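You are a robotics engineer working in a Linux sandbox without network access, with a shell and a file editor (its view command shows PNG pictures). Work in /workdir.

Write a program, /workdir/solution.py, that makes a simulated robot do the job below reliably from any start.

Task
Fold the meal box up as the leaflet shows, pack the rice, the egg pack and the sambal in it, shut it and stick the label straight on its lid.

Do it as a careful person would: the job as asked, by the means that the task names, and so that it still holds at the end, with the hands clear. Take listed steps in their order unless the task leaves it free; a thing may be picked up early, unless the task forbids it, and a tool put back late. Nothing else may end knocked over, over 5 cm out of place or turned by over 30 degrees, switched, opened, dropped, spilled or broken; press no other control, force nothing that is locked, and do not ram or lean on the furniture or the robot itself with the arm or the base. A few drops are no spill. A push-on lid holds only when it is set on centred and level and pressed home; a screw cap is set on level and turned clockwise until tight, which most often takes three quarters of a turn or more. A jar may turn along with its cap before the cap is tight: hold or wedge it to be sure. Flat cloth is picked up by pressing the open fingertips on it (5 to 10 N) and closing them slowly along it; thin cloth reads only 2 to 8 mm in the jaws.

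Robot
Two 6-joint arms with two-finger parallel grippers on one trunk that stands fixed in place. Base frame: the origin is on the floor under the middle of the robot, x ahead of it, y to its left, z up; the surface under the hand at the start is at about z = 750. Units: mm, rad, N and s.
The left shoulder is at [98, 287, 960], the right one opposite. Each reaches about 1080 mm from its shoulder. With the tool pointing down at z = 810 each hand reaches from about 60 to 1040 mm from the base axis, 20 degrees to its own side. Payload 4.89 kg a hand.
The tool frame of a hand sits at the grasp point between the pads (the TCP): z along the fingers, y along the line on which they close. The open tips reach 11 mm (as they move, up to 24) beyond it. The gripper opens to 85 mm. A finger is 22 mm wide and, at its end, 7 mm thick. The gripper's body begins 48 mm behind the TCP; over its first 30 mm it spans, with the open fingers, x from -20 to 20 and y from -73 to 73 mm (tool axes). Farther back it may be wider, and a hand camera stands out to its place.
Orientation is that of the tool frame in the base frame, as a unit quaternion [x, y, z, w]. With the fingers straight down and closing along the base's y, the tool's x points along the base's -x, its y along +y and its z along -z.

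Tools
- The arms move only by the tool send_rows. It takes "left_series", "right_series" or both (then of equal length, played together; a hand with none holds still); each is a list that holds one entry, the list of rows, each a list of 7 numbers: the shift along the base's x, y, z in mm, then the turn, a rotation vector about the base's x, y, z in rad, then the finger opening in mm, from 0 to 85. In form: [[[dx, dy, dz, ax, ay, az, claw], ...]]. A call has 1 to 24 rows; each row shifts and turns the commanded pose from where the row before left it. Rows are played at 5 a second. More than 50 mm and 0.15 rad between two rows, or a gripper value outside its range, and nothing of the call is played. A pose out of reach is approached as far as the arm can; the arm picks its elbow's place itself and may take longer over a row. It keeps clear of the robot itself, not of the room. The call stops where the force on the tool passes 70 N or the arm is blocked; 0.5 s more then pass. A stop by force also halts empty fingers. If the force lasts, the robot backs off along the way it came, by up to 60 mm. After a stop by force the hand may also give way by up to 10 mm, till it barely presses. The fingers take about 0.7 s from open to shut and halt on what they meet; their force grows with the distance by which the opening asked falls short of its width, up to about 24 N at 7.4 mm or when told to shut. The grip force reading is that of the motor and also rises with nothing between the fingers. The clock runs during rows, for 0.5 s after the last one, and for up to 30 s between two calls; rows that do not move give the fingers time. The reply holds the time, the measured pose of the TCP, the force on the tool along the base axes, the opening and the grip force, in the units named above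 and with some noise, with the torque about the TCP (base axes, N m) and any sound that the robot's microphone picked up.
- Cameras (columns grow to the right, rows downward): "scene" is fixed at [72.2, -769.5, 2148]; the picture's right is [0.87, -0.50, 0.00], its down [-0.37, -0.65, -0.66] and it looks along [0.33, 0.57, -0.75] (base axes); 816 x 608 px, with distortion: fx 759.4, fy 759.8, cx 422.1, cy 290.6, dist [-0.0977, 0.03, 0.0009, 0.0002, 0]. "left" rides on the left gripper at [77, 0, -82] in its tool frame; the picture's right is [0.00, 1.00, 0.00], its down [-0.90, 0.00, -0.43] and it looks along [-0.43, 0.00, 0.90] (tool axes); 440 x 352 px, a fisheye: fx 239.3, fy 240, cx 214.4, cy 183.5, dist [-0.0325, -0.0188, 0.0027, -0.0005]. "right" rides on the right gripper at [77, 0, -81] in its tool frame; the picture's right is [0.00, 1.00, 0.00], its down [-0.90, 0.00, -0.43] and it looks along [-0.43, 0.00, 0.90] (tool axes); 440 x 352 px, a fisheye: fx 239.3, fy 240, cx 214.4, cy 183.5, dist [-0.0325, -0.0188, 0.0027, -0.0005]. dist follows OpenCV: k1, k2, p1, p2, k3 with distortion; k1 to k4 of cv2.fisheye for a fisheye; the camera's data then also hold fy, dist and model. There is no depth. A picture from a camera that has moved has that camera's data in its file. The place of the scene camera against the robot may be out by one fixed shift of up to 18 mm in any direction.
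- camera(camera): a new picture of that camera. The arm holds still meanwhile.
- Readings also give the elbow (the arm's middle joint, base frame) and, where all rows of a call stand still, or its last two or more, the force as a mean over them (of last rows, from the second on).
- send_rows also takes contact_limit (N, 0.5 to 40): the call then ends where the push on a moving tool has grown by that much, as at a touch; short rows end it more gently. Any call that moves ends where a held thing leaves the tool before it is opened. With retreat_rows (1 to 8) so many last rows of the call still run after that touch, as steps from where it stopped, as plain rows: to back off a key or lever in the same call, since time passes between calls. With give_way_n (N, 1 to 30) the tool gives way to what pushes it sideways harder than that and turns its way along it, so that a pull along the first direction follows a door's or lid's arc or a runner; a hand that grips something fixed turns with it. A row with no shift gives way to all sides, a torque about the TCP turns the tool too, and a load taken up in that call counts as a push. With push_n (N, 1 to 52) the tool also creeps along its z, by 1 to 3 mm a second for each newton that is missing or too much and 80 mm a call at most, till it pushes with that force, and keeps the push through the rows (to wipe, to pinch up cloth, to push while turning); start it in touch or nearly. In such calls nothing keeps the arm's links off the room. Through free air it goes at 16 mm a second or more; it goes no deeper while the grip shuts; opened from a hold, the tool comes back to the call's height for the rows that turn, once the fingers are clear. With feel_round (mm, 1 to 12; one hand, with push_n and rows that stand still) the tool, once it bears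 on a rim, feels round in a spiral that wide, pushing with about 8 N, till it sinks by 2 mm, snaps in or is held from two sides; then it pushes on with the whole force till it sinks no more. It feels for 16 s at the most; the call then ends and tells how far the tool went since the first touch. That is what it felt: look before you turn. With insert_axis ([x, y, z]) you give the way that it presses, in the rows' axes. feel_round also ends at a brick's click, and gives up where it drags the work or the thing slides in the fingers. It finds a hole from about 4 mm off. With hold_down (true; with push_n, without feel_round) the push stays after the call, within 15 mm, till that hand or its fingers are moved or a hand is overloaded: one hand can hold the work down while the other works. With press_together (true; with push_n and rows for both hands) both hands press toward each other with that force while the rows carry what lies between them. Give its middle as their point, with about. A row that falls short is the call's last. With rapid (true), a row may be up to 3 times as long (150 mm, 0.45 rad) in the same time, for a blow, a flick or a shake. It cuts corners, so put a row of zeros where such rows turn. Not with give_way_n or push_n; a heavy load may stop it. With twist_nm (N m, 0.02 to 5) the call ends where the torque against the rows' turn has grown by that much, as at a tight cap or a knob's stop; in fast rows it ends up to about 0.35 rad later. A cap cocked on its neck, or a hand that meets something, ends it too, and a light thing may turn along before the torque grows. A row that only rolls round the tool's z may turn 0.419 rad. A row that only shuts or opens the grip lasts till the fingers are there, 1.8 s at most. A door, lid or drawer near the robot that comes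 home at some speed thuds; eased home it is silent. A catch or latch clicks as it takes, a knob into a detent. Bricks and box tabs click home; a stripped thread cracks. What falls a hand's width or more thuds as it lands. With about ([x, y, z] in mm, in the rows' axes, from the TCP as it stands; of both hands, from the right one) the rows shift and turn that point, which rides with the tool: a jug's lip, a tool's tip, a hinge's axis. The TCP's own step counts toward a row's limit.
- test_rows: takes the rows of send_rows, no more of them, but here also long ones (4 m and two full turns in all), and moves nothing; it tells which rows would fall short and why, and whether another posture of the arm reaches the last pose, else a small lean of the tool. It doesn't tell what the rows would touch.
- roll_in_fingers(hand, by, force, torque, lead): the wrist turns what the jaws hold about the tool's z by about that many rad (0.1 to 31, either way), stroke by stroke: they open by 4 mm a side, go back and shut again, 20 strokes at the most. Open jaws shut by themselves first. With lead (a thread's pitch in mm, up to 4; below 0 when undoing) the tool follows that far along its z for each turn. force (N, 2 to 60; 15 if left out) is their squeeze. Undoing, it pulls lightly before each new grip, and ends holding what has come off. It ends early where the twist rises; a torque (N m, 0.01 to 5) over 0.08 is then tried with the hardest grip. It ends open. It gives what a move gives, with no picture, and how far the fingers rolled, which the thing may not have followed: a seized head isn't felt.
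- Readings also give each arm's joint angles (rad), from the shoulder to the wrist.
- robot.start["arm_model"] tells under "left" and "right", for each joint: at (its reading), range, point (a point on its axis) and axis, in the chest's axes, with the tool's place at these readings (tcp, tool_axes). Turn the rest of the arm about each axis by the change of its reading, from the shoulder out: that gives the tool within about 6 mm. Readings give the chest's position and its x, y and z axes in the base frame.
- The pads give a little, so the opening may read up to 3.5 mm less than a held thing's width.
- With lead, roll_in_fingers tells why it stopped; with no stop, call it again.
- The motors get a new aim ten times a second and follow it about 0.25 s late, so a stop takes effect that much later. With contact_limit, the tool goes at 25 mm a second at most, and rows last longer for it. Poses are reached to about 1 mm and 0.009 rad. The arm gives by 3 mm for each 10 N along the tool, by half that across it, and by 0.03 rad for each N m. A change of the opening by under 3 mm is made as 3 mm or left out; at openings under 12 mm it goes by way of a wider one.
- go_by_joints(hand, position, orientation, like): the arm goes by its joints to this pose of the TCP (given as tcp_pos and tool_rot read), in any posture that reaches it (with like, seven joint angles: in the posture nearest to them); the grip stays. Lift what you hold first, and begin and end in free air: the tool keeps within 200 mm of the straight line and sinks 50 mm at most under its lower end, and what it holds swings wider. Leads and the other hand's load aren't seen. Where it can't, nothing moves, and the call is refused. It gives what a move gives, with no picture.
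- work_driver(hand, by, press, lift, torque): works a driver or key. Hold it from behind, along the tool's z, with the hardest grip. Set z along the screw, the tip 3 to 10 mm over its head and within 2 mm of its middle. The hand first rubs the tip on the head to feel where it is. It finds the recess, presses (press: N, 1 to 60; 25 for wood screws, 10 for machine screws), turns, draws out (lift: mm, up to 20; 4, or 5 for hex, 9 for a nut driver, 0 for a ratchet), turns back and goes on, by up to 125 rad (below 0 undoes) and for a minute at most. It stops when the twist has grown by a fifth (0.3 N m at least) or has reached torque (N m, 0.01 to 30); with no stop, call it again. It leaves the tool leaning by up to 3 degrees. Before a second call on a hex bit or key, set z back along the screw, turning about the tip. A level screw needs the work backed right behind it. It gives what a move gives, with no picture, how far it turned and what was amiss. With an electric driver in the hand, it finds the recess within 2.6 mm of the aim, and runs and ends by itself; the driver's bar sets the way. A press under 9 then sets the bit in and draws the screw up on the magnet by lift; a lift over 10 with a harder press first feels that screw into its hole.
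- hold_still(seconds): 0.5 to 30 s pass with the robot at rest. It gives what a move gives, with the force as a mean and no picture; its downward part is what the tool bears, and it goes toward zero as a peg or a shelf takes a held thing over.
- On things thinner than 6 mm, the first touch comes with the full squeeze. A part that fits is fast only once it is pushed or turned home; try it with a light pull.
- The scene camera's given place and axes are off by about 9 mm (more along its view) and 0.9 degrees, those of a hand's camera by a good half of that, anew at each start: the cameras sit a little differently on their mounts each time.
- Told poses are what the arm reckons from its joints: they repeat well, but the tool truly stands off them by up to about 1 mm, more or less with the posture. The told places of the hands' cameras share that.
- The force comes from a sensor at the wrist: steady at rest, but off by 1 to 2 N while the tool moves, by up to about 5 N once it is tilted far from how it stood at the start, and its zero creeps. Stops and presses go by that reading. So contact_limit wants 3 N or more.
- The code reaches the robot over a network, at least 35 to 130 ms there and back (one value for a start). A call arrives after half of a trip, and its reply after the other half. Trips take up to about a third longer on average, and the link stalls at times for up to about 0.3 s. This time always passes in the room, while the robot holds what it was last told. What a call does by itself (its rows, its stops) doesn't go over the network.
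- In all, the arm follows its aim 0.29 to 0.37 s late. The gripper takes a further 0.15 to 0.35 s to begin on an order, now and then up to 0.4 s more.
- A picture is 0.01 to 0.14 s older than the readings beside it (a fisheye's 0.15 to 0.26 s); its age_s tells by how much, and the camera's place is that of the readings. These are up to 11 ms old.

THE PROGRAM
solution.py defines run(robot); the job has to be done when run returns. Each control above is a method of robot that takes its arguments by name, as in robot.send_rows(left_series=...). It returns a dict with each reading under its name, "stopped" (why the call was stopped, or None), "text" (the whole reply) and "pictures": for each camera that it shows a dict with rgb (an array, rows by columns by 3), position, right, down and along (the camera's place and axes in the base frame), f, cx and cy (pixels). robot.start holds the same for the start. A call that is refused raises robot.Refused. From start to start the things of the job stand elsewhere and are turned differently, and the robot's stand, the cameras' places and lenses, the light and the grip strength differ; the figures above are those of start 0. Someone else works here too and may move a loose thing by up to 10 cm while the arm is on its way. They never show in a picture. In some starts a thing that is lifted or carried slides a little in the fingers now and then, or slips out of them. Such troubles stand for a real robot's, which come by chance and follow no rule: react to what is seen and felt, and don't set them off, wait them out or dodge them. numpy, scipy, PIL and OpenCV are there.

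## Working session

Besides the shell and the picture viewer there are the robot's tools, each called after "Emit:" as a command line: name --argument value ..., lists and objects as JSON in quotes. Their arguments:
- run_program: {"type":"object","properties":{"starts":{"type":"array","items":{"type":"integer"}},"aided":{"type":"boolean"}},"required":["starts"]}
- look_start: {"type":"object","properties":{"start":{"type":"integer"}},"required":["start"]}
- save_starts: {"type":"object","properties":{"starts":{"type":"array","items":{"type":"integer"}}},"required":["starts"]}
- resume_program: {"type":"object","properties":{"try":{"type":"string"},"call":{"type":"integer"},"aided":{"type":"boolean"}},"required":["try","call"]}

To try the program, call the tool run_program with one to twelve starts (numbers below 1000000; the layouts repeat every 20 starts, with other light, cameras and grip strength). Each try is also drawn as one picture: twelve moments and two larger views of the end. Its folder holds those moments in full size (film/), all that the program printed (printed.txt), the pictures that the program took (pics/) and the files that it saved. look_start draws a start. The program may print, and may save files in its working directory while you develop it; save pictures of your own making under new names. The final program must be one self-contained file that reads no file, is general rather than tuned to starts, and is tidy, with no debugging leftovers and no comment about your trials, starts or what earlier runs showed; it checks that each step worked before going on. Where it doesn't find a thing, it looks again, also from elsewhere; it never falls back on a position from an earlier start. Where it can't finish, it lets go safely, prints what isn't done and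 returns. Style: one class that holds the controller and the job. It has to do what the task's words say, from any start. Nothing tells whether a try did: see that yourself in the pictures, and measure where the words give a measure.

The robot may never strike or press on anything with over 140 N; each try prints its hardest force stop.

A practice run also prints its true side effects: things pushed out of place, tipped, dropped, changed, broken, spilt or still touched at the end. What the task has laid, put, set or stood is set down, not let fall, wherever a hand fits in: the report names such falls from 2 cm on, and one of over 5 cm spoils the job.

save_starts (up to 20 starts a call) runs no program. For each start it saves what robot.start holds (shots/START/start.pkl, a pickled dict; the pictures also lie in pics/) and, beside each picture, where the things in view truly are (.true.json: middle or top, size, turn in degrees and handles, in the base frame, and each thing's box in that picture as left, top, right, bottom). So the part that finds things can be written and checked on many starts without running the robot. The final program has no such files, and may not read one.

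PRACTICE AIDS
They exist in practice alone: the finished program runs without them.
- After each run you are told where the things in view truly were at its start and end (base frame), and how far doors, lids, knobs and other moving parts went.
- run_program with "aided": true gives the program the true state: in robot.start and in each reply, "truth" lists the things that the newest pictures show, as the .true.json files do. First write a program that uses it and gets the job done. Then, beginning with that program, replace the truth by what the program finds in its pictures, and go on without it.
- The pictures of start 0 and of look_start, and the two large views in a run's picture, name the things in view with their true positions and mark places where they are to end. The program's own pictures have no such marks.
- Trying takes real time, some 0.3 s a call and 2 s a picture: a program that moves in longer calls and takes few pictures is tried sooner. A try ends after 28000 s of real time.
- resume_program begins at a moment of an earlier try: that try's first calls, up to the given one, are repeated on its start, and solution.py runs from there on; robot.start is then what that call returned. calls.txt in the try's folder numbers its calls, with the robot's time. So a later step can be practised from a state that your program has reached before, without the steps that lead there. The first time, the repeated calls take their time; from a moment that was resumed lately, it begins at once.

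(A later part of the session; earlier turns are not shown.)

```bash
cd /workdir; ls; wc -l *.py; cat job.py
```

```text
__pycache__
dev.py
fake.py
job.py
job_022.py
lib.py
model.py
pics
plan.py
runs
shots
solution.py
start0
steps.py
t1.py
t2.py
t3.py
t4.py
t5.py
t6.py
tools.py
v
   57 dev.py
   44 fake.py
  408 job.py
  285 job_022.py
   85 lib.py
  121 model.py
   22 plan.py
    8 solution.py
   10 steps.py
   23 t1.py
   13 t2.py
   12 t3.py
   25 t4.py
   13 t5.py
   21 t6.py
   31 tools.py
 1178 total
import numpy as np
from scipy.spatial.transform import Rotation as Rot

LEFT, RIGHT = 1, -1
HAND = {LEFT: 'left', RIGHT: 'right'}
DOWN = np.diag([-1.0, 1.0, -1.0])
CARD = 2.6
HALF_U, HALF_V, WALL = 60.4, 98.4, 73.0


def rot(axis, degrees):
    return Rot.from_euler(axis, degrees, degrees=True).as_matrix()


def sin(degrees):
    return np.sin(np.radians(degrees))


def cos(degrees):
    return np.cos(np.radians(degrees))


def tool(turn=0.0, left=0.0, near=0.0):
    """Fingers down, turned about their own axis, the hand leaning to the left and toward the robot."""
    return rot('y', -near) @ rot('x', -left) @ rot('z', turn) @ DOWN


def tip_length(opening):
    """How far the fingertips reach beyond the TCP."""
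    return 24 - 57 * (cos(6) - np.sqrt(1 - (opening / 114 - sin(6)) ** 2))


def chain(lengths, bends):
    """Reach and height of the lower free edge of a row of hinged panels."""
    a = np.cumsum(bends)
    return (np.dot(lengths, cos(a)) + CARD / 2 * sin(a[-1]),
            np.dot(lengths, sin(a)) + CARD / 2 * (1 - cos(a[-1])))


def beside(angle, length, height, lean):
    """Where the shut fingers' tip stands, out from a flap's hinge, when they touch its outside."""
    up = np.arange(0.0, 42)
    half = np.where(up < 7, 3.7 + np.sqrt(3.3 ** 2 - np.maximum(3.3 - up, 0) ** 2), 13)
    x = up * sin(lean) - half * cos(lean)
    z = height + up * cos(lean) + half * sin(lean)
    along = (z - CARD / 2 + CARD / 2 * cos(angle)) / sin(angle)
    face = along * cos(angle) + CARD / 2 * sin(angle)
    return np.max((face - x)[along <= length]), height


def outline(corners, spacing=15.0):
    """Points along a closed polygon."""
    corners = np.array(corners, float)
    return np.vstack([np.linspace(a, b, int(np.linalg.norm(b - a) / spacing) + 1, endpoint=False)
                      for a, b in zip(corners, np.roll(corners, -1, 0))])


def mirrored(corners, side):
    return outline(np.array(corners) * [1, side])


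def gap(points, poses, block):
    """Least distance from box-frame points to a rectangle (middle, turn, half sizes), for each pose x, y, turn of the box."""
    middle, turn, half = block
    z = np.exp(1j * np.radians(poses[:, 2:])) * (points @ [1, 1j]) + (poses[:, :2] - middle[:2]) @ [[1], [1j]]
    z = z * np.exp(-1j * np.radians(turn))
    x, y = np.abs(z.real) - half[0], np.abs(z.imag) - half[1]
    return (np.hypot(np.maximum(x, 0), np.maximum(y, 0)) + np.minimum(np.maximum(x, y), 0)).min(1)


# Plan views in the box's frame (ahead, sideways) of what must stay clear of the other things.
BODY = [(-135, -150), (-135, 150), (95, 150), (95, -150)]
FLAT_SIDE = [(-62, 100), (-62, 251), (62, 251), (62, 100)]
EDGE_FINGER = [(-12, 250), (-12, 276), (12, 276), (12, 250)]
WING_HAND = [(200, 90), (200, 135), (322, 165), (333, 135), (310, 90)]
EAR_HAND = [(128, 125), (132, 240), (118, 262), (37, 278), (-10, 265), (-130, 220), (-130, 125)]
SIDE_HAND = [(-22, 190), (-16, 328), (16, 328), (22, 190)]


class Job:
    def __init__(self, robot):
        self.robot = robot
        self.state = robot.start
        self.aim = {s: self.pose(s) for s in HAND}
        self.grip = {s: float(np.clip(self.read(s, 'gripper_width'), 0, 85)) for s in HAND}
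        self.origin = np.array([0.0, 0.0, 750.0])
        self.axes = np.eye(3)
        self.shape = {}

    # ---------------------------------------------------------------- moving
    def read(self, side, what):
        return np.array(self.state[HAND[side] + '_' + what], float)

    def pose(self, side):
        return self.read(side, 'tcp_pos'), Rot.from_quat(self.read(side, 'tool_rot')).as_matrix()

    def tip(self, side):
        p, r = self.pose(side)
        return self.axes.T @ (p + r[:, 2] * tip_length(self.grip[side]) - self.origin)

    def at(self, point, orientation, opening=0.0, across=0.0):
        r = self.axes @ orientation
        return self.origin + self.axes @ np.array(point, float) - r @ [0, across, tip_length(opening)], r, opening

    def by(self, side, shift, opening=None):
        p, r = self.aim[side]
        return p + self.axes @ np.array(shift, float), r, self.grip[side] if opening is None else opening

    def send(self, rows, **options):
        self.state = self.robot.send_rows(**{HAND[s] + '_series': [r] for s, r in rows.items()}, **options)
        return self.state['stopped']

    def move(self, ways, step=48.0, turn=0.145, rest=0, **options):
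        rows = {}
        for side, way in ways.items():
            (p0, r0), rows[side] = self.aim[side], []
            for p, r, opening, *pace in way:
                d, w = p - p0, Rot.from_matrix(r @ r0.T).as_rotvec()
                n = int(max(1, np.ceil(np.linalg.norm(d) / (pace[0] if pace else step)), np.ceil(np.linalg.norm(w) / turn)))
                rows[side] += [[*map(float, d / n), *map(float, w / n), float(opening)]] * n
                p0, r0 = p, r
        count = max(map(len, rows.values())) + rest
        for r in rows.values():
            r += [[0.0] * 6 + r[-1][6:]] * (count - len(r))
        stopped = None
        for i in range(0, count, 24):
            stopped = self.send({s: r[i:i + 24] for s, r in rows.items()}, **options)
            for side, r in rows.items():
                self.grip[side] = r[i:i + 24][-1][6]
            if stopped:
                break
        for side, way in ways.items():
            self.aim[side] = self.pose(side) if stopped else way[-1][:2]
        return stopped

    def push(self, side, direction, force, rows=8, **options):
        self.send({side: [[0.0] * 6 + [self.grip[side]]] * rows}, push_n=force,
                  insert_axis=[float(x) for x in self.axes @ direction], **options)
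        self.aim[side] = self.pose(side)

    def withdraw(self, side, shift, opening=None, **options):
        goal = self.by(side, shift, opening)
        if self.move({side: [goal]}, rest=1, **options):
            self.move({side: [goal]}, rest=1, **options)
        self.aim[side] = self.pose(side)

    def hold(self, side, force):
        self.push(side, [0, 0, -1], force, hold_down=True)

    def wait(self, seconds):
        self.state = self.robot.hold_still(seconds=seconds)

    def note(self, text):
        pass

    # ---------------------------------------------------------------- folding
    def catch_edge(self, side, inward, force):
        self.push(side, [0, 0, -1], 4, rows=7)
        self.note('landed')
        self.push(side, inward, force, rows=9)
        self.note('edge')

    def let_go(self, side):
        self.withdraw(side, [0, 0, 22], min(self.grip[side] + 4, 85) if self.grip[side] else 0)

    def hold_base(self, side, worker_way):
        r = tool(-90 * side, left=30 * side)
        self.move({side: [self.at([-22, 60 * side, 120], r, 30), self.at([-22, 0, 10], r, 30)], -side: worker_way})
        self.hold(side, 32)
        self.note('base held')

    def hold_flat_side(self, side, worker_way):
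        r = tool(-90 * side, left=3 * side)
        self.move({side: [self.at([-25, 225 * side, 110], r, 80), self.at([0, 228 * side, 8], r, 80)], -side: worker_way})
        self.hold(side, 28)
        self.note('side held')

    def fold_back(self, side):
        normal = np.array([0.944, 0.33 * side, 0])
        edge = np.array([231.5, 120 * side, 0])
        r = tool(-70.7 * side)

        def arc(first, angles):
            x0, z0 = chain([WALL, 98], [first, 0])
            points = [chain([WALL, 98], [a, min(0.7 * (a - first), 13)]) for a in angles]
            return [self.by(side, [x - x0, 0, z - z0]) for x, z in points]

        start = edge + 13 * normal
        self.hold_base(-side, [self.at(start + [0, 0, 120], r), self.at(start + [0, 0, 2.5], r)])
        self.catch_edge(side, -normal, 9)
        way = arc(0, (1, 2.5, 5, 8, 12, 16, 20, 25, 30, 35, 40, 44))
        self.move({side: way}, step=15, rest=5)
        self.note('back lift')
        start = edge + 17 * normal + [0, 0, 3]
        r = tool(-70.7 * side, near=-10)
        self.move({side: way[::-1][1:5] + [self.at(start + [8, 0, 60], r), self.at(start, r)]}, step=25)
        self.note('back lifted')
        self.push(side, -normal, 5, rows=9)
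        self.note('edge again')
        way = arc(7, (9, 12, 16, 21, 27, 34, 42, 50, 58, 66, 74, 80))
        for i in range(0, 12, 4):
            self.move({side: way[i:i + 4]}, step=20)
            self.note('back lift 2')
        self.move({side: way[::-1][1:9]}, step=30)
        self.note('back lifted 2')

        def back(angle, radius, s, lead=0.0):
            lean = np.interp(angle, [30, 70], [10, 0])
            x, z = beside(angle, radius, radius * sin(angle) - np.interp(angle, [30, 90], [28, 22]) * (sin(angle) if angle > 90 else 1), lean)
            return self.at([HALF_U + x - lead, s * side, z], tool(-90 * side, near=-lean))

        self.let_go(-side)
        self.hold_flat_side(-side, [back(22, 176, 114, -6)])
        self.locate()
        path = [(a, 176, 114, 3) for a in (28, 36, 45, 55, 65, 75, 85, 95, 105, 115)]
        path += [(122, 160, 80), (128, 125, 30), (134, 103, -15), (143, 103, -15), (151, 103, -15), (157, 103, -15)]
        for i in range(0, 16, 4):
            self.move({side: [back(*p) for p in path[i:i + 4]]}, step=25)
            self.note('back')
        self.wait(4)
        self.note('back held')
        self.move({side: [back(*p) for p in path[::-1][3:11]]}, step=35)
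        self.withdraw(side, [15, 70 * side, 0])
        self.note('back done')
        self.shape['B'] = 86

    def best_place(self, lying, needs):
        """A place for the box within easy reach where it and the hands keep off the board and the feeder.

        lying: the box's own outline; needs: (weight, outline, block) for each thing to keep apart."""
        here = np.array([*self.origin[:2], np.degrees(np.arctan2(self.axes[1, 0], self.axes[0, 0]))])
        grid = np.stack(np.meshgrid(self.first_x + np.arange(-25, 146, 10), np.arange(-160, 221, 10), np.arange(-30, 31, 5)), -1)
        poses = np.vstack([here, grid.reshape(-1, 3)])
        x, y, turn = poses.T
        cost = (np.maximum(530 - x, 0) / 12) ** 2 + (np.maximum(x - 620, 0) / 30) ** 2 + (np.maximum(abs(y) - 50, 0) / 40) ** 2 + (turn / 8) ** 2
        cost += np.abs(poses - here) @ [0.005, 0.005, 0.02] + 4 * (np.arange(len(poses)) > 0)
        for weight, points, block in needs + [(1, lying, self.board), (1, lying, self.feeder)]:
            cost += weight * (np.maximum(24 - gap(points, poses, block), 0) / 3) ** 2
        for i in np.argsort(cost):
            way = np.linspace(here, poses[i], 12)
            gaps = [gap(lying, way, block) for block in (self.board, self.feeder)]
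            if all(g.min() >= min(g[0], 15) - 2 for g in gaps):
                return None if i == 0 else poses[i]

    def slide_box(self, side, place):
        """Slides the box over the table by its upright tuck flap."""
        if place is None:
            return
        r = tool(-90 * side, near=-4)
        self.move({side: [self.at([70, 190 * side, 290], r, 85), self.at([84, 0, 290], r, 85), self.at([79, 0, 228], r, 85)]})
        self.move({side: [self.by(side, [0, 0, 0], 0)]}, rest=1)
        self.note('tuck held')
        p, r = self.aim[side]
        origin, axes = np.array([*place[:2], self.origin[2]]), rot('z', place[2])
        turn = axes @ self.axes.T
        self.move({side: [(origin + turn @ (p - self.origin), turn @ r, 0)]}, step=15, turn=0.06, rest=1)
        self.origin, self.axes = origin, axes
        self.note('slid')
        self.move({side: [self.by(side, [0, 0, 0], 60)]}, rest=1)
        self.move({side: [self.by(side, [4, 0, 65]), self.by(side, [-10, 190 * side, 65])]})
        self.note('slid')
        self.locate()

    def make_room(self, stage):
        flat = {'walls': (LEFT, RIGHT), 'left': (LEFT, RIGHT), 'right': (RIGHT,)}[stage]
        lying = np.vstack([outline(BODY)] + [mirrored(FLAT_SIDE, s) for s in flat])
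        ears = [(mirrored(EAR_HAND, RIGHT), self.feeder)]
        left = [(mirrored(EDGE_FINGER, LEFT), self.board)]
        right = [(mirrored(SIDE_HAND, RIGHT), self.feeder)]
        now, later = {'walls': (ears, left + right), 'left': (left, right), 'right': (right, [])}[stage]
        return self.best_place(lying, [(1, *n) for n in now] + [(0.04, *n) for n in later])

    def fold_front(self, side):
        r = tool(-90 * side)
        self.hold_base(-side, [self.at([0, 230 * side, 200], r), self.at([-147, 120 * side, 110], r), self.at([-147, 22 * side, 40], r),
                               self.at([-147, 22 * side, 2.5], r)])
        self.catch_edge(side, [1, 0, 0], 12)
        way = [self.by(side, [75 * (1 - cos(a)), 0, WALL * sin(a)]) for a in range(3, 49, 3)]
        self.move({side: way})
        self.note('front lift')
        self.withdraw(side, [-34, 0, -12])
        self.note('front lifted')

        def front(angle, lead=0.0):
            lean = np.interp(angle, [50, 120], [22, 5])
            x, z = beside(angle, WALL, WALL * sin(angle) - 16 * (sin(angle) if angle > 90 else 1), lean)
            return self.at([-HALF_U - x + lead, -50 * side, z], tool(-90 * side, near=lean))

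        self.let_go(-side)
        self.hold_flat_side(-side, [front(19, -10)])
        angles = [(19, 3), (26, 3), (33, 3), (41, 2), (50, 1), (60,), (70,), (80,), (90,), (100,), (110,), (120,), (131,), (141,), (150,), (158,)]
        for i in range(0, 16, 8):
            self.locate()
            self.move({side: [front(*a) for a in angles[i:i + 8]]}, step=15)
            self.note('front')
        self.wait(4)
        self.note('front held')
        self.move({side: [front(a) for a in (130, 115, 100, 85, 72)]}, step=20)
        self.move({side: [self.at([-120, 0, 110], r), self.at([-100, 200 * side, 130], r)]})
        self.note('front done')
        self.shape['F'] = 86

    def fold_ears(self, side):
        def ear(end, angle, gap=0.0):
            lean = np.interp(angle, [0, 90], [51, 55]) if end > 0 else 15
            r = rot('z', 4 * side) @ tool(0, left=side * lean)
            along = np.array([-end * sin(angle), side * cos(angle), 0])
            out = np.array([end * cos(angle), side * sin(angle), 0])
            finger = max(-out @ r @ [x, y, -4] + 4 * np.hypot(*(out @ r)[::2]) for x in (-7, 7) for y in (-7, 7))
            finger = max(finger, *(-out @ r @ [x, y, -7] for x in (-11, 11) for y in (-13, 13)))
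            height = np.interp(angle, [30, 100], [42, 22]) if end > 0 else 26
            on_wall = np.array([0, side * 95, height]) + 36 * along + (CARD / 2 + finger + gap) * out
            return self.at([end * HALF_U, 0, 0] + rot('y', 6 * end) @ on_wall, r)

        def shifted(pose, shift):
            return (pose[0] + self.axes @ np.array(shift, float), *pose[1:])

        for end in (1, -1):
            first = ear(end, 0, 36)
            self.move({side: [shifted(first, [0, 45 * side, 110]), shifted(first, [0, 10 * side, 30]), first]})
            self.note('at ear')
            self.locate()
            angles = [0, 15, 30, 45, 60, 75, 90, 105, 120, 134, 146, 154]
            for i in range(0, 12, 6):
                self.move({side: [ear(end, a) for a in angles[i:i + 6]]}, step=14)
                self.note('ear')
            self.wait(3)
            self.note('ear held')
            last = ear(end, 70)
            self.move({side: [ear(end, a) for a in (130, 110, 90)] + [last, shifted(last, [-10, 35 * side, 40]), shifted(last, [-20, 70 * side, 90])]}, step=30)
            self.note('ear done')

    def stand_walls(self, side):
        """Folding the ears leans the walls outward; a push from outside sets them upright again."""
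        for end in (-1, 1):
            r = tool(0, left=side * (55 if end > 0 else 15))
            start = np.array([end * (HALF_U + 38), side * 80, 44])
            way = [self.at(start + [0, 90 * side, 90], r), self.at(start + [0, 35 * side, 20], r), self.at(start, r)]
            self.move({side: way + [self.at(start - [end * 28.5, 0, 0], r) + (8,)]}, rest=3)
            self.note('wall pushed')
            self.move({side: [way[2] + (6,), way[1], way[0]]})
            self.note('wall stood')

    def roll_side(self, side):
        other = -side
        holder = tool(-45 * other, left=8 * other, near=5)
        self.let_go(other)
        start = np.array([0, side * (247.5 + 14), 0])
        self.move({other: [self.at([-25, 190 * other, 120], holder), self.at([-15, 45 * other, 110], holder), self.at([-3, 33 * other, 6], holder)],
                   side: [self.by(side, [0, 0, 40], 0), self.at(start + [0, 0, 120], tool()), self.at(start + [0, 0, 2.5], tool())]})
        self.hold(other, 28)
        self.locate()
        self.note('held')
        self.catch_edge(side, [0, -side, 0], 12)
        way = [self.by(side, [0, -side * 77 * (1 - cos(a)), 75 * sin(a)]) for a in (2, *range(5, 58, 4))]
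        self.move({side: way})
        self.note('side lift')
        self.withdraw(side, [0, 42 * side, -10])
        self.note('side lifted')
        self.locate()

        def jaws(outer, slope, lean, depth, opening, gap=0.0):
            x, z = chain([WALL, 76.2], [outer, slope - outer])
            point = [0, side * (HALF_V + x + gap - depth * sin(lean)), z - depth * cos(lean)]
            return self.at(point, tool(0, left=lean * side, near=np.interp(outer, [20, 80], [0, 0])), max(opening, CARD), across=side * max(opening, CARD) / 2)[:2] + (opening,)

        self.move({side: [jaws(0, 50, 22, -10, 50, 45), jaws(0, 20, 22, 20, 50, 12)]}, rest=2)
        self.note('beside')
        self.move({side: [jaws(0, a, 22, d, 50) for a, d in ((20, 20), (27, 19), (35, 19), (45, 21), (56, 24), (68, 28))]}, step=12)
        self.note('pushed')
        self.move({side: [jaws(0, 68, 22, 28, g) for g in (38, 26, 14, 0)]}, rest=3)
        self.note('gripped')
        way = [jaws(o, a, 90 - a, 28, 0) for o, a in ((6, 70), (14, 73), (25, 77), (38, 82), (52, 87), (66, 92), (80, 97), (91, 101))]
        for i in (0, 4):
            self.move({side: way[i:i + 4]}, step=18)
            self.note('raised')
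        self.wait(2)
        self.move({side: way[::-1][1:4] + [jaws(40, 75, 15, 28, 0)]}, step=25)
        self.move({side: [jaws(40, 75, 15, 28, 0)[:2] + (40,)]}, rest=2)
        self.move({side: [jaws(40, 75, 15, -18, 0)[:2] + (40,), jaws(40, 75, 15, -18, 0, 60)]})
        self.note('released')
        lengths = [WALL, 6.9, 69.3]

        def pusher(angle, kink, lead=0.0):
            x, z = chain(lengths[:2], [angle, kink * 0.8])
            slope = angle + kink
            lean = np.interp(slope, [60, 130], [0, 12])
            dx, dz = beside(slope, lengths[2], lengths[2] * sin(slope) - 18 * (sin(slope) if slope > 90 else 1), lean)
            return self.at([-3, side * (HALF_V + x + dx - lead), z + dz], tool(0, left=lean * side, near=lean * 0.8))

        def roller(x, z, opening, lean):
            return self.at([-3, side * (HALF_V + x), z - 3.3], tool(0, left=lean * side, near=10), opening, across=-side * (opening / 2 + 3.5))

        self.move({side: [pusher(30, 25, -12)]})
        for way in ([pusher(36, 28), pusher(50, 36), pusher(64, 44)], [pusher(78, 52), pusher(91, 58)],
                    [roller(-52, 104, 30, 12), roller(-55, 96, 64, 12), roller(-58, 84, 64, 10)],
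                    [roller(-57, 70, 55, 5), roller(-56.5, 57, 55, 0), roller(-56.5, 44, 55, 0)]):
            self.move({side: way}, step=14)
            self.note('roll')
        for gs in ((49, 43, 37), (31, 25, 19), (13, 9.5, 0)):
            self.move({side: [roller(-2 - max(g, 9.5), 44, max(g, 9.5), 0)[:2] + (g,) for g in gs]}, rest=1)
            self.note('pinch')
        self.wait(1)
        self.note('pinched')
        self.move({side: [self.by(side, [0, 0, 0], 36)]}, rest=3)
        self.note('opened')
        self.move({side: [self.by(side, [0, 0, 60]), self.by(side, [-20, 60 * side, 110])]})
        self.note('rolled')
```

```bash
cd /workdir; cat steps.py dev.py solution.py; cat fake.py; cat t2.py
```

```text
from dev import *
def steps(d):
        d.move({RIGHT:[d.at([60,-120,330],tool())],LEFT:[d.at([0,200,300],tool(-30))]}); d.pic()
        d.fold_back(RIGHT); d.pic()
        d.let_go(LEFT); d.move({LEFT:[d.by(LEFT,[-30,0,130])]})
        d.locate(); d.slide_box(RIGHT,[25,-20,0],2); d.pic(); d.locate()
        d.fold_front(RIGHT); d.pic()
        d.fold_ears(RIGHT)
        d.let_go(LEFT); d.hold_flat_side(RIGHT,[d.by(LEFT,[0,0,100])]); d.pic()
        d.fold_ears(LEFT); d.pic()
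import numpy as np, time
from job import *
from lib import SH
np.set_printoptions(precision=1,suppress=True,linewidth=200)
import pickle
class Tape:
    """records calls; on a resume, serves the first n calls from an earlier try's tape"""
    def __init__(s,robot,tr=None,n=0):
        s.r=robot; s.Refused=robot.Refused; s.n=n; s._n=0
        s.tape=pickle.load(open(f'/workdir/runs/{tr}/tape.pkl','rb'))[:n+1] if tr else [('start',{},robot.start)]
        s.start=s.tape[0][2]
    @property
    def live(s): return s._n>=s.n
    def __getattr__(s,name):
        def call(**kw):
            s._n+=1
            if s._n<=s.n:
                nm,k,r=s.tape[s._n]
                if nm!=name: raise RuntimeError(f'tape mismatch at {s._n}: {nm} vs {name}')
                return r
            r=getattr(s.r,name)(**kw); s.tape.append((name,kw,r)); return r
        return call
    def save(s): pickle.dump(s.tape,open('tape.pkl','wb'))
class Dev(Job):
    def __init__(s,robot):
        super().__init__(robot); s.t0=time.time(); s.truth={}; s.last={}; s.eat(s.state); s.locate(); s.first_x=s.origin[0]; s.things()
    def eat(s,r):
        s.truth={t['name']:t for t in r.get('truth',[])}
    def locate(s):
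        if 'meal box' not in s.truth: s.pic()
        b=s.truth['meal box']; s.origin=np.array([b['centre'][0],b['centre'][1],750.]); s.axes=rot('z',b['yaw']+90)
    def things(s):
        T=s.truth; L=T['label']; s.feeder=(np.array(L['centre'])+rot('z',L['yaw'])@[0,25,0],L['yaw'],(60,71))
        s.board=(sum(np.array(T[k]['centre']) for k in('rice','egg pack','sambal'))/3,T['rice']['yaw'],(62,138))
    def pic(s,c='scene'):
        r=s.robot.camera(camera=c); s.eat(r); return r['pictures'][c]
    def send(s,rows,**o):
        st=super().send(rows,**o); s.eat(s.state)
        x=[l for l in s.state['text'].split('\n') if not l.startswith(('left','right','chest','clock','stopped: None','stops so')) and l.strip()]
        if x and getattr(s.robot,'live',1): print('     >>',x)
        return st
    def wait(s,t): super().wait(t); s.eat(s.state)
    def note(s,tag):
        o=f'{tag} #{s.robot._n} t={s.state["clock"]}'
        for h in HAND:
            cur=np.r_[s.tip(h),s.read(h,'force')]
            if np.abs(cur-s.last.get(h,cur+9)).max()<1.5: continue
            s.last[h]=cur; o+=f' |{HAND[h][0]} {s.tip(h)} F{s.axes.T@s.read(h,"force")} w{s.read(h,"gripper_width"):.0f}'
        now={SH[n]:t['now'] for n,t in s.truth.items() if n in SH}
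        a=' '.join(f'{k}={v:.0f}' for k,v in now.items() if abs(v-s.last.get(k,0))>0.9)
        s.last.update({k:v for k,v in now.items() if abs(v-s.last.get(k,0))>0.9})
        b=s.truth.get('meal box')
        if b:
            d=s.axes.T@(np.array(b['centre'])-s.origin-[0,0,1]); y=b['yaw']+90-np.degrees(np.arctan2(s.axes[1,0],s.axes[0,0]))
            if np.abs(d).max()>1.1 or abs(y)>0.5 or b['tilt']: a+=f" box{d} yaw{y:.0f} tilt{b['tilt']}"
        import re
        if getattr(s.robot,'live',1): print(re.sub(r' +',' ',o+' | '+a).replace('[ ','['))
import sys; sys.path.insert(0,'/workdir')
from steps import *
def run(robot):
    t=Tape(robot,'023_start0',19)
    try:
        d=Dev(t); steps(d)
        print(time.time()-d.t0)
    finally: t.save()
"""Kinematic stand-in for the robot: checks reach, joint limits and clearances offline."""
import numpy as np
from scipy.spatial.transform import Rotation as Rot
import tools, model
class Fake:
    class Refused(Exception): pass
    def __init__(s,n,check=True):
        s.start=tools.start(n); s.T=tools.truth(n); s.start['truth']=list(s.T.values()); s._n=0; s.clock=0; s.job=None; s.log=[]; s.check=check
        s.arm={h:model.Arm(s.start['arm_model'][h]) for h in('left','right')}
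        s.cmd={h:[np.array(s.start[h+'_tcp_pos'],float),Rot.from_quat(s.start[h+'_tool_rot']).as_matrix(),85] for h in s.arm}
    def reply(s):
        r=dict(s.start); s._n+=1; r['clock']=round(s.clock,1); r['text']=''; r['stopped']=None
        for h,(p,R,g) in s.cmd.items():
            r[h+'_tcp_pos']=p.copy(); r[h+'_tool_rot']=Rot.from_matrix(R).as_quat(); r[h+'_gripper_width']=g
        return r
    def send_rows(s,left_series=None,right_series=None,push_n=None,insert_axis=None,**o):
        S={h:x[0] for h,x in(('left',left_series),('right',right_series)) if x}
        N=len(list(S.values())[0]); assert N<=24
        for i in range(N):
            for h,rows in S.items():
                r=np.array(rows[i]); c=s.cmd[h]; k=3 if o.get('rapid') else 1
                assert np.linalg.norm(r[:3])<=50*k and np.linalg.norm(r[3:6])<=0.15*k,r
                c[0]=c[0]+r[:3]; c[1]=Rot.from_rotvec(r[3:6]).as_matrix()@c[1]; c[2]=r[6]
                if push_n and i==0: c[0]=c[0]+np.array(insert_axis)*(3.2 if insert_axis[2] else 6.8)
                a=s.arm[h]; q,e,er,sv=a.ik(c[0],c[1]); dq=np.abs(q-a.q).max(); a.q=q
                s.log.append(dict(n=s._n+1,h=h,p=c[0],R=c[1],g=c[2],q=q,e=e,er=er,sv=sv,dq=dq,shape=dict(s.job.shape),o=s.job.origin,B=s.job.axes,tag=getattr(s.job,'tag','')))
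        s.clock+=0.2*N+0.65
        return s.reply()
    def hold_still(s,seconds): s.clock+=seconds+0.15; return s.reply()
    def camera(s,camera): s._n+=1; return dict(pictures={camera:None},truth=s.start['truth'])
def report(f,geo=True,lim=6):
    seen={}
    for L in f.log:
        a=f.arm[L['h']]; m=np.minimum(L['q']-a.rng[:,0],a.rng[:,1]-L['q']); out=[]
        if L['e']>1.5 or L['er']>1: out.append(('reach',-round(L['e'])))
        if m.min()<0.1: out.append((f'limit{m.argmin()}',round(m.min(),2)))
        if L['sv']<0.12: out.append(('sing',round(L['sv'],2)))
        if geo:
            p=L['B'].T@(L['p']-L['o']); R=L['B'].T@L['R']
            for d,part,pan in model.clear(p,R,L['g'],model.panels(**L['shape']),lim):
                if part[:3] not in('pad','bac'): out.append((part+'/'+pan,d))
        for k,v in out:
            key=(L['n'],L['tag'],L['h'][0],k); seen[key]=min(v,seen.get(key,1e9))
    return seen
from fake import *
from steps import *
class D(Dev):
    def note(s,t): s.tag=t
    def locate(s):
        if not s.origin[0]: super().locate()
    def fold_ears(s,side):
        super().fold_ears(side); k='LR'[side<0]; s.shape.update({k+'fe':84,k+'be':84})
    def roll_side(s,side):
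        super().roll_side(side); k='LR'[side<0]; s.shape.update({k+'out':90,k+'top':90,k+'in':90,k+'fe':90,k+'be':90,'B':84,'F':84})
f=Fake(0); d=D(f); f.job=d
steps(d)
r=report(f); print(round(f.clock),{k:float(v) for k,v in r.items()})
```

```bash
cd /workdir; cat model.py; cat tools.py; cat lib.py
```

```text
"""Offline geometry: hand, box panels, arm kinematics."""
import numpy as np, cv2
from functools import lru_cache
from scipy.spatial.transform import Rotation as Rot
from lib import Rx,Ry,Rz,DOWN
def tipz(g):
    p0=np.radians(-6); return 24-57*(np.cos(p0)-np.cos(np.arcsin(g/114+np.sin(p0))))
def prism(yh,x0,x1):
    return [np.array([[x,y,24-h] for y,h in yh]) for x in (x0,x1)]
def bar(a,b,w):
    a=np.array(a,float);b=np.array(b,float);d=(b-a)/np.linalg.norm(b-a);n=np.array([-d[1],d[0]])*w/2
    return [a-n-d*w/3,a+n-d*w/3,b+n+d*w/3,b-n+d*w/3]
@lru_cache(None)
def hand(g):
    t=24-tipz(g); y=g/2; P={}
    k=np.array([np.interp(g,[0,30,85],[60,64,67]),np.interp(g,[0,30,85],[94,101,118])])
    for s,n in ((1,'+'),(-1,'-')):
        m=lambda L:[(s*a,b) for a,b in L]
        P['pad'+n]=prism(m([(y,t),(y+7,t),(y+7,t+40),(y,t+40)]),-11,11)
        P['back'+n]=prism(m([(y+7,t+7),(y+13,t+7),(y+13,t+45),(y+7,t+45)]),-11,11)
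        P['foll'+n]=prism(m([(y+5,t+42),(y+15,t+43),(y+30,t+48),(y+30,t+58),(y+5,t+54)]),-14,14)
        P['coup'+n]=prism(m(bar((y+25,t+53),k,12)),-14,14)
        P['link'+n]=prism(m(bar((y+8,t+50),(13,110),12)),-19.5,19.5)
        P['drv'+n]=prism(m(bar(k,(32,108),13)),-14,14)
    P['palm']=prism([(-28,78),(28,78),(44,105),(40,130),(-40,130),(-44,105)],-17,17)
    a=np.linspace(0,2*np.pi,12,endpoint=False)
    P['body']=[np.stack([40*np.cos(a),40*np.sin(a),0*a+24-h],1) for h in (115,215)]
    P['wrist']=[np.stack([45*np.cos(a),45*np.sin(a),0*a+24-h],1) for h in (215,325)]
    P['box']=prism([(-20,108),(20,108),(20,160),(-20,160)],-60,-36)
    q=np.array([(62,114),(86,102),(101,140),(78,150)])
    P['cam']=[np.array([[x,yy,24-h] for x,h in q]) for yy in (-20,20)]
    q=np.array([(36,142),(72,126),(78,138),(40,156)])
    P['brk']=[np.array([[x,yy,24-h] for x,h in q]) for yy in (-10,10)]
    return P
@lru_cache(None)
def cloud(g,d=4.0):
    out={}
    for n,(A,B) in hand(g).items():
        pts=[]; dd=d*(2 if n in('body','wrist') else 1)
        ring=lambda Q:np.vstack([np.linspace(Q[i],Q[(i+1)%len(Q)],int(np.linalg.norm(A[i]-A[(i+1)%len(Q)])/dd)+2) for i in range(len(Q))])
        a,b=ring(A),ring(B)
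        for f in np.linspace(0,1,int(np.linalg.norm(A[0]-B[0])/dd)+2): pts.append(a+(b-a)*f)
        for r in (a,b):
            for f in (0.33,0.66): pts.append(r.mean(0)+(r-r.mean(0))*f)
        out[n]=np.vstack(pts)
    return out
def rectp(u0,u1,v0,v1): return [(u0,v0),(u1,v0),(u1,v1),(u0,v1)]
def panels(**a):
    """name -> (R,t,outline in flat coordinates); angles in degrees"""
    out={}; I=(np.eye(3),np.array([0,0,1.3]))
    def fold(par,R,piv):
        piv=np.array(piv,float); return par[0]@R, par[0]@(piv-R@piv)+par[1]
    g=lambda k:a.get(k,0)
    F=fold(I,Ry(g('F')),(-60.4,0,0)); B=fold(I,Ry(-g('B')),(60.4,0,0)); L=fold(B,Ry(-g('lid')),(133.5,0,0)); T=fold(L,Ry(-g('tuck')),(251,0,0))
    out['base']=I+(rectp(-60.4,60.4,-98.4,98.4),); out['F']=F+(rectp(-133.5,-60.4,-95,95),); out['B']=B+(rectp(60.4,133.5,-95,95),)
    out['lid']=L+(rectp(133.5,251,-87,87),); out['tuck']=T+([(251,-82),(297,-82),(311,-76),(317,-62),(317,62),(311,76),(297,82),(251,82)],)
    for s,n in ((1,'L'),(-1,'R')):
        m=lambda P,k=1:[(k*u,s*v) for u,v in P]
        ear=[(63,95),(130,95),(130,127),(116,150),(63,150)]
        out[n+'fe']=fold(F,Rx(s*g(n+'fe')),(0,s*95,0))+(m(ear,-1),)
        out[n+'be']=fold(B,Rx(s*g(n+'be')),(0,s*95,0))+(m(ear),)
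        out[n+'wing']=fold(L,Rx(s*g(n+'wing')),(0,s*86.9,0))+(m([(135,87),(142,110),(157,130),(185,147),(205,152.5),(220,153),(243,87)]),)
        O=fold(I,Rx(s*g(n+'out')),(0,s*98.4,0)); W=fold(O,Rx(s*g(n+'top')),(0,s*171.3,0)); N=fold(W,Rx(s*g(n+'in')),(0,s*178.2,0))
        out[n+'out']=O+(m(rectp(-62,62,98.4,171.3)),); out[n+'top']=W+(m(rectp(-60,60,171.3,178.2)),); out[n+'in']=N+(m([(-57.5,178.2),(57.5,178.2),(54.5,249),(-54.5,249)]),)
    return out
def pdist(P,R,t,poly):
    q=(P-t)@R; poly=np.array(poly,float); a=poly; b=np.roll(poly,-1,0); e=b-a
    w=q[:,None,:2]-a[None]; f=np.clip((w*e).sum(-1)/(e*e).sum(-1),0,1); d=np.linalg.norm(w-f[...,None]*e,axis=-1).min(1)
    c=e[None,:,0]*w[...,1]-e[None,:,1]*w[...,0]; ins=(c>=0).all(1)|(c<=0).all(1)
    z=np.abs(q[:,2])
    return np.where(ins,z-1.3,np.hypot(d,np.maximum(z-1.3,0)))
def clear(p,R,g,pan,lim=12,skip=()):
    """list of (distance, part, panel) under lim; p = TCP in the box frame"""
    out=[]
    for n,c in cloud(round(g)).items():
        P=c@R.T+p
        if P[:,2].min()<lim: out.append((round(P[:,2].min(),1),n,'table'))
        for k,(Rk,t,poly) in pan.items():
            if k in skip: continue
            if np.abs((P-t)@Rk[:,2]).min()>lim+2: continue
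            d=pdist(P,Rk,t,poly).min()
            if d<lim: out.append((round(d,1),n,k))
    return sorted(out)
def render(pan,hands,az=-30,el=30,s=1.1,size=(440,400),c=(20,0,90)):
    from scipy.spatial import ConvexHull
    V=(Rz(az)@Ry(el)); f,r,u=V[:,0],-V[:,1],V[:,2]
    polys=[]
    for k,(R,t,poly) in pan.items(): polys.append((np.array([R@[a,b,0]+t for a,b in poly]),(140,190,220)))
    for p,R,g in hands:
        for n,(A,B) in hand(round(g)).items():
            A=A@R.T+p;B=B@R.T+p; col=(90,90,200) if n=='cam' else (130,130,130)
            polys+=[(A,col),(B,col)]+[(np.array([A[i],A[(i+1)%len(A)],B[(i+1)%len(A)],B[i]]),col) for i in range(len(A))]
    W,H=size; im=np.full((H,W,3),255,np.uint8); zb=np.full((H,W),1e9); yy,xx=np.mgrid[:H,:W]
    for Q,col in polys:
        Q=Q-np.array(c); x=W/2+s*Q@r; y=H/2-s*Q@u; z=Q@f
        n=np.cross(Q[1]-Q[0],Q[2]-Q[1]); n/=np.linalg.norm(n)+1e-9
        if abs(n@f)<0.02: continue
        co=np.linalg.lstsq(np.stack([x,y,0*x+1],1),z,rcond=None)[0]
        m=np.zeros((H,W),np.uint8); pts=np.round(np.stack([x,y],1)).astype(np.int32); cv2.fillPoly(m,[pts],1); cv2.polylines(m,[pts],True,2)
        zz=co[0]*xx+co[1]*yy+co[2]; k=(m>0)&(zz<zb); zb[k]=zz[k]
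        im[k]=np.array(col)*(0.6+0.4*abs(n@f)); im[k&(m==2)]=40
    return im
class Arm:
    J=[0,1,3,4,5,6]
    def __init__(s,m,chest=(0,0,960)):
        s.at=np.array(m['at'])[s.J]; s.ax=np.array(m['axis'])[s.J]; s.ax/=np.linalg.norm(s.ax,axis=1)[:,None]; s.pt=np.array(m['point'])[s.J]+chest
        s.rng=np.array(m['range'])[s.J]; s.tcp=np.array(m['tcp'])+chest; s.R=Rot.from_matrix(np.array(m['tool_axes']).T).as_matrix(); s.q=s.at.copy()
    def fk(s,q):
        R=np.eye(3); t=np.zeros(3); A=[];P=[]
        Rs=Rot.from_rotvec(s.ax*(q-s.at)[:,None]).as_matrix()
        for Rj,a,p in zip(Rs,s.ax,s.pt):
            A.append(R@a); P.append(R@p+t); t=R@(p-Rj@p)+t; R=R@Rj
        return R@s.tcp+t,R@s.R,np.array(A),np.array(P)
    def ik(s,p,R,q=None,n=30):
        q=(s.q if q is None else q).copy()
        for _ in range(n):
            pp,RR,A,P=s.fk(q); e=np.r_[(p-pp)/200,Rot.from_matrix(R@RR.T).as_rotvec()]
            J=np.vstack([np.cross(A,pp-P).T/200,A.T])
            if np.abs(e).max()<5e-4: break
            d=J.T@np.linalg.solve(J@J.T+1e-3*np.eye(6),e); d*=min(1,0.3/np.abs(d).max()); q=np.clip(q+d,s.rng[:,0],s.rng[:,1])
        return q,np.linalg.norm(e[:3])*200,np.degrees(np.linalg.norm(e[3:])),np.linalg.svd(J)[1][-1]
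import json,pickle,numpy as np,cv2
def truth(n):
    d={}
    for c in ('scene','left','right'):
        for t in json.load(open(f'shots/{n}/pics/000_{c}.true.json'))['things']:
            d.setdefault(t['name'],t)
    return d
def start(n): return pickle.load(open(f'shots/{n}/start.pkl','rb'))
def project(cam,P):
    P=np.asarray(P,float); d=P-np.array(cam['position'])
    x=d@np.array(cam['right']); y=d@np.array(cam['down']); z=d@np.array(cam['along'])
    k=cam['dist']
    if cam['model']=='fisheye':
        r=np.hypot(x,y)+1e-9; t=np.arctan2(r,z)
        td=t*(1+k[0]*t**2+k[1]*t**4+k[2]*t**6+k[3]*t**8)
        u=td*x/r; v=td*y/r
    else:
        a=x/z;b=y/z;r2=a*a+b*b
        g=1+k[0]*r2+k[1]*r2**2+k[4]*r2**3
        u=a*g+2*k[2]*a*b+k[3]*(r2+2*a*a); v=b*g+k[2]*(r2+2*b*b)+2*k[3]*a*b
    return np.stack([cam['f']*u+cam['cx'],cam['fy']*v+cam['cy']],-1)
def load(f):
    c=json.load(open(f.replace('.png','.json'))); c['bgr']=cv2.imread(f); return c
def rect(cam,o,ex,ey,w,h,s=1.0,img=None):
    u,v=np.meshgrid(np.arange(int(w*s))/s,np.arange(int(h*s))/s)
    P=np.array(o,float)+u[...,None]*np.array(ex)+v[...,None]*np.array(ey)
    m=project(cam,P).astype(np.float32)
    return cv2.remap(cam['bgr'] if img is None else img,m[...,0],m[...,1],cv2.INTER_CUBIC)
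def grid(ims,n):
    ims=list(ims); ims+=[ims[0]*0]*(-len(ims)%n)
    return np.vstack([np.hstack(ims[i:i+n]) for i in range(0,len(ims),n)])
import numpy as np, time, cv2
from scipy.spatial.transform import Rotation as Rot, Slerp
np.set_printoptions(precision=1,suppress=True,linewidth=200)
DOWN=Rot.from_quat([0,1,0,0]).as_matrix()
def Rz(a): return Rot.from_euler('z',a,degrees=True).as_matrix()
def Ry(a): return Rot.from_euler('y',a,degrees=True).as_matrix()
def Rx(a): return Rot.from_euler('x',a,degrees=True).as_matrix()
def unit(v): v=np.array(v,float); return v/np.linalg.norm(v)
SH={'meal box front wall':'F','meal box back wall':'B','meal box lid':'lid','meal box tuck flap':'tuck'}
for s in ('left','right'):
    for k,n in (('front ear','fe'),('back ear','be'),('outer wall','out'),('wall top','top'),('inner wall','in'),('lid wing','wing')):
        SH[f'meal box {s} {k}']=s[0].upper()+n
class Dev:
    def __init__(s,r):
        s.r=r; s.st=r.start; s.cmd={}; s.g={}; s.t0=time.time()
        for h in ('left','right'):
            s.sync(h); s.g[h]=float(np.clip(s.st[h+'_gripper_width'],0,85))
        s.box()
    def sync(s,h): s.cmd[h]=s.pose(h)
    def pose(s,h): return np.array(s.st[h+'_tcp_pos'],float),Rot.from_quat(s.st[h+'_tool_rot']).as_matrix()
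    def thing(s,n):
        for t in s.st.get('truth',[]):
            if t['name']==n: return t
    def box(s):
        b=s.thing('meal box')
        if b: s.o=np.array([b['centre'][0],b['centre'][1],750.]); s.B=Rz(b['yaw']+90)
    def P(s,u,v=None,z=None): return s.o+s.B@np.array(u if v is None else [u,v,z],float)
    def tip(s,h,L=24):
        p,R=s.pose(h); return s.B.T@(p+R[:,2]*L-s.o)
    def T(s,p,R,g=None,at=(0,0,24)):
        """pose with tool point `at` on box point p, orientation R in the box frame"""
        R=s.B@R; return (s.P(p)-R@np.array(at,float),R,g)
    def rows(s,h,way,step,turn):
        p0,R0=s.cmd[h]; g=s.g[h]; segs=[]
        for p,R,gg in way:
            d=p-p0; w=Rot.from_matrix(R@R0.T).as_rotvec(); g=g if gg is None else gg
            segs.append((d,w,g,int(max(1,np.ceil(np.linalg.norm(d)/step),np.ceil(np.linalg.norm(w)/turn)))))
            p0,R0=p,R
        return segs
    def move(s,step=45,turn=0.14,still=0,left=None,right=None,**kw):
        ways={h:(w if isinstance(w,list) else [w]) for h,w in (('left',left),('right',right)) if w is not None}
        segs={h:s.rows(h,w,step,turn) for h,w in ways.items()}
        if len(segs)==2 and len(segs['left'])==len(segs['right']):
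            ns=[max(a[3],b[3]) for a,b in zip(segs['left'],segs['right'])]
            segs={h:[x[:3]+(n,) for x,n in zip(v,ns)] for h,v in segs.items()}
        rows={h:[[float(x) for x in list(d/n)+list(w/n)+[g]] for d,w,g,n in v for _ in range(n)] for h,v in segs.items()}
        N=max(len(r) for r in rows.values())+still
        for h,r in rows.items(): r+=[[0]*6+[r[-1][6]]]*(N-len(r))
        for i in range(0,N,24):
            s.st=s.r.send_rows(**{h+'_series':[r[i:i+24]] for h,r in rows.items()},**kw)
            if s.st['stopped']:
                if 'contact_limit' not in kw: print('   stopped:',s.st['stopped'])
                break
        for h,w in ways.items():
            s.g[h]=rows[h][-1][6]
            if s.st['stopped'] or 'push_n' in kw or 'give_way_n' in kw: s.sync(h)
            else:
                s.cmd[h]=w[-1][:2]
                e=np.linalg.norm(s.pose(h)[0]-w[-1][0])
                if e>8: print('   off by',h,s.pose(h)[0]-w[-1][0],[l for l in s.st['text'].split('\n') if not l.startswith(('left','right','chest','clock'))])
        return s.st['stopped']
    def rel(s,h,d,g=None):
        p,R=s.cmd[h]; return (p+s.B@np.array(d,float),R,g)
    def press(s,h,n,rows=4,**kw):
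        s.st=s.r.send_rows(**{h+'_series':[[[0]*6+[s.g[h]]]*rows]},push_n=n,**kw); s.sync(h)
    def free(s,h,d):
        s.move(**{h:s.rel(h,d)},still=2); s.sync(h)
    def land(s,h,p,R,n,g=0,at=(0,0,24),**kw):
        s.move(**{h:s.T([p[0],p[1],p[2]+7],R,g,at)})
        s.move(**{h:s.T([p[0],p[1],p[2]-8],R,g,at)},contact_limit=3,step=1.5)
        s.press(h,n,rows=7,insert_axis=[0,0,-1],**kw)
    def pic(s,c='scene'):
        r=s.r.camera(camera=c); s.st=dict(s.st)
        if 'truth' in r: s.st['truth']=r['truth']
        return r['pictures'][c]
    def wait(s,t): s.st=s.r.hold_still(seconds=t)
    def show(s,tag,hs=('left','right')):
        o=f'{tag} #{s.r._n} t={s.st["clock"]}'
        for h in hs: o+=f' | {h[0]} {s.tip(h)} F{s.B.T@np.array(s.st[h+"_force"])} w{s.st[h+"_gripper_width"]}'
        a=' '.join(f"{SH[t['name']]}={t['now']:.0f}" for t in s.st.get('truth',[]) if t['name'] in SH and abs(t['now'])>0.5)
        b=s.thing('meal box')
        if b:
            d=s.B.T@(np.array(b['centre'])-s.o); a+=f" box{d} yaw{b['yaw']+90-np.degrees(np.arctan2(s.B[1,0],s.B[0,0])):.0f} tilt{b['tilt']}"
        x=[l for l in s.st['text'].split('\n') if not l.startswith(('left','right','chest','clock','stopped','stops so')) and l.strip()]
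        print(o,'|',a,x if x else '')
```

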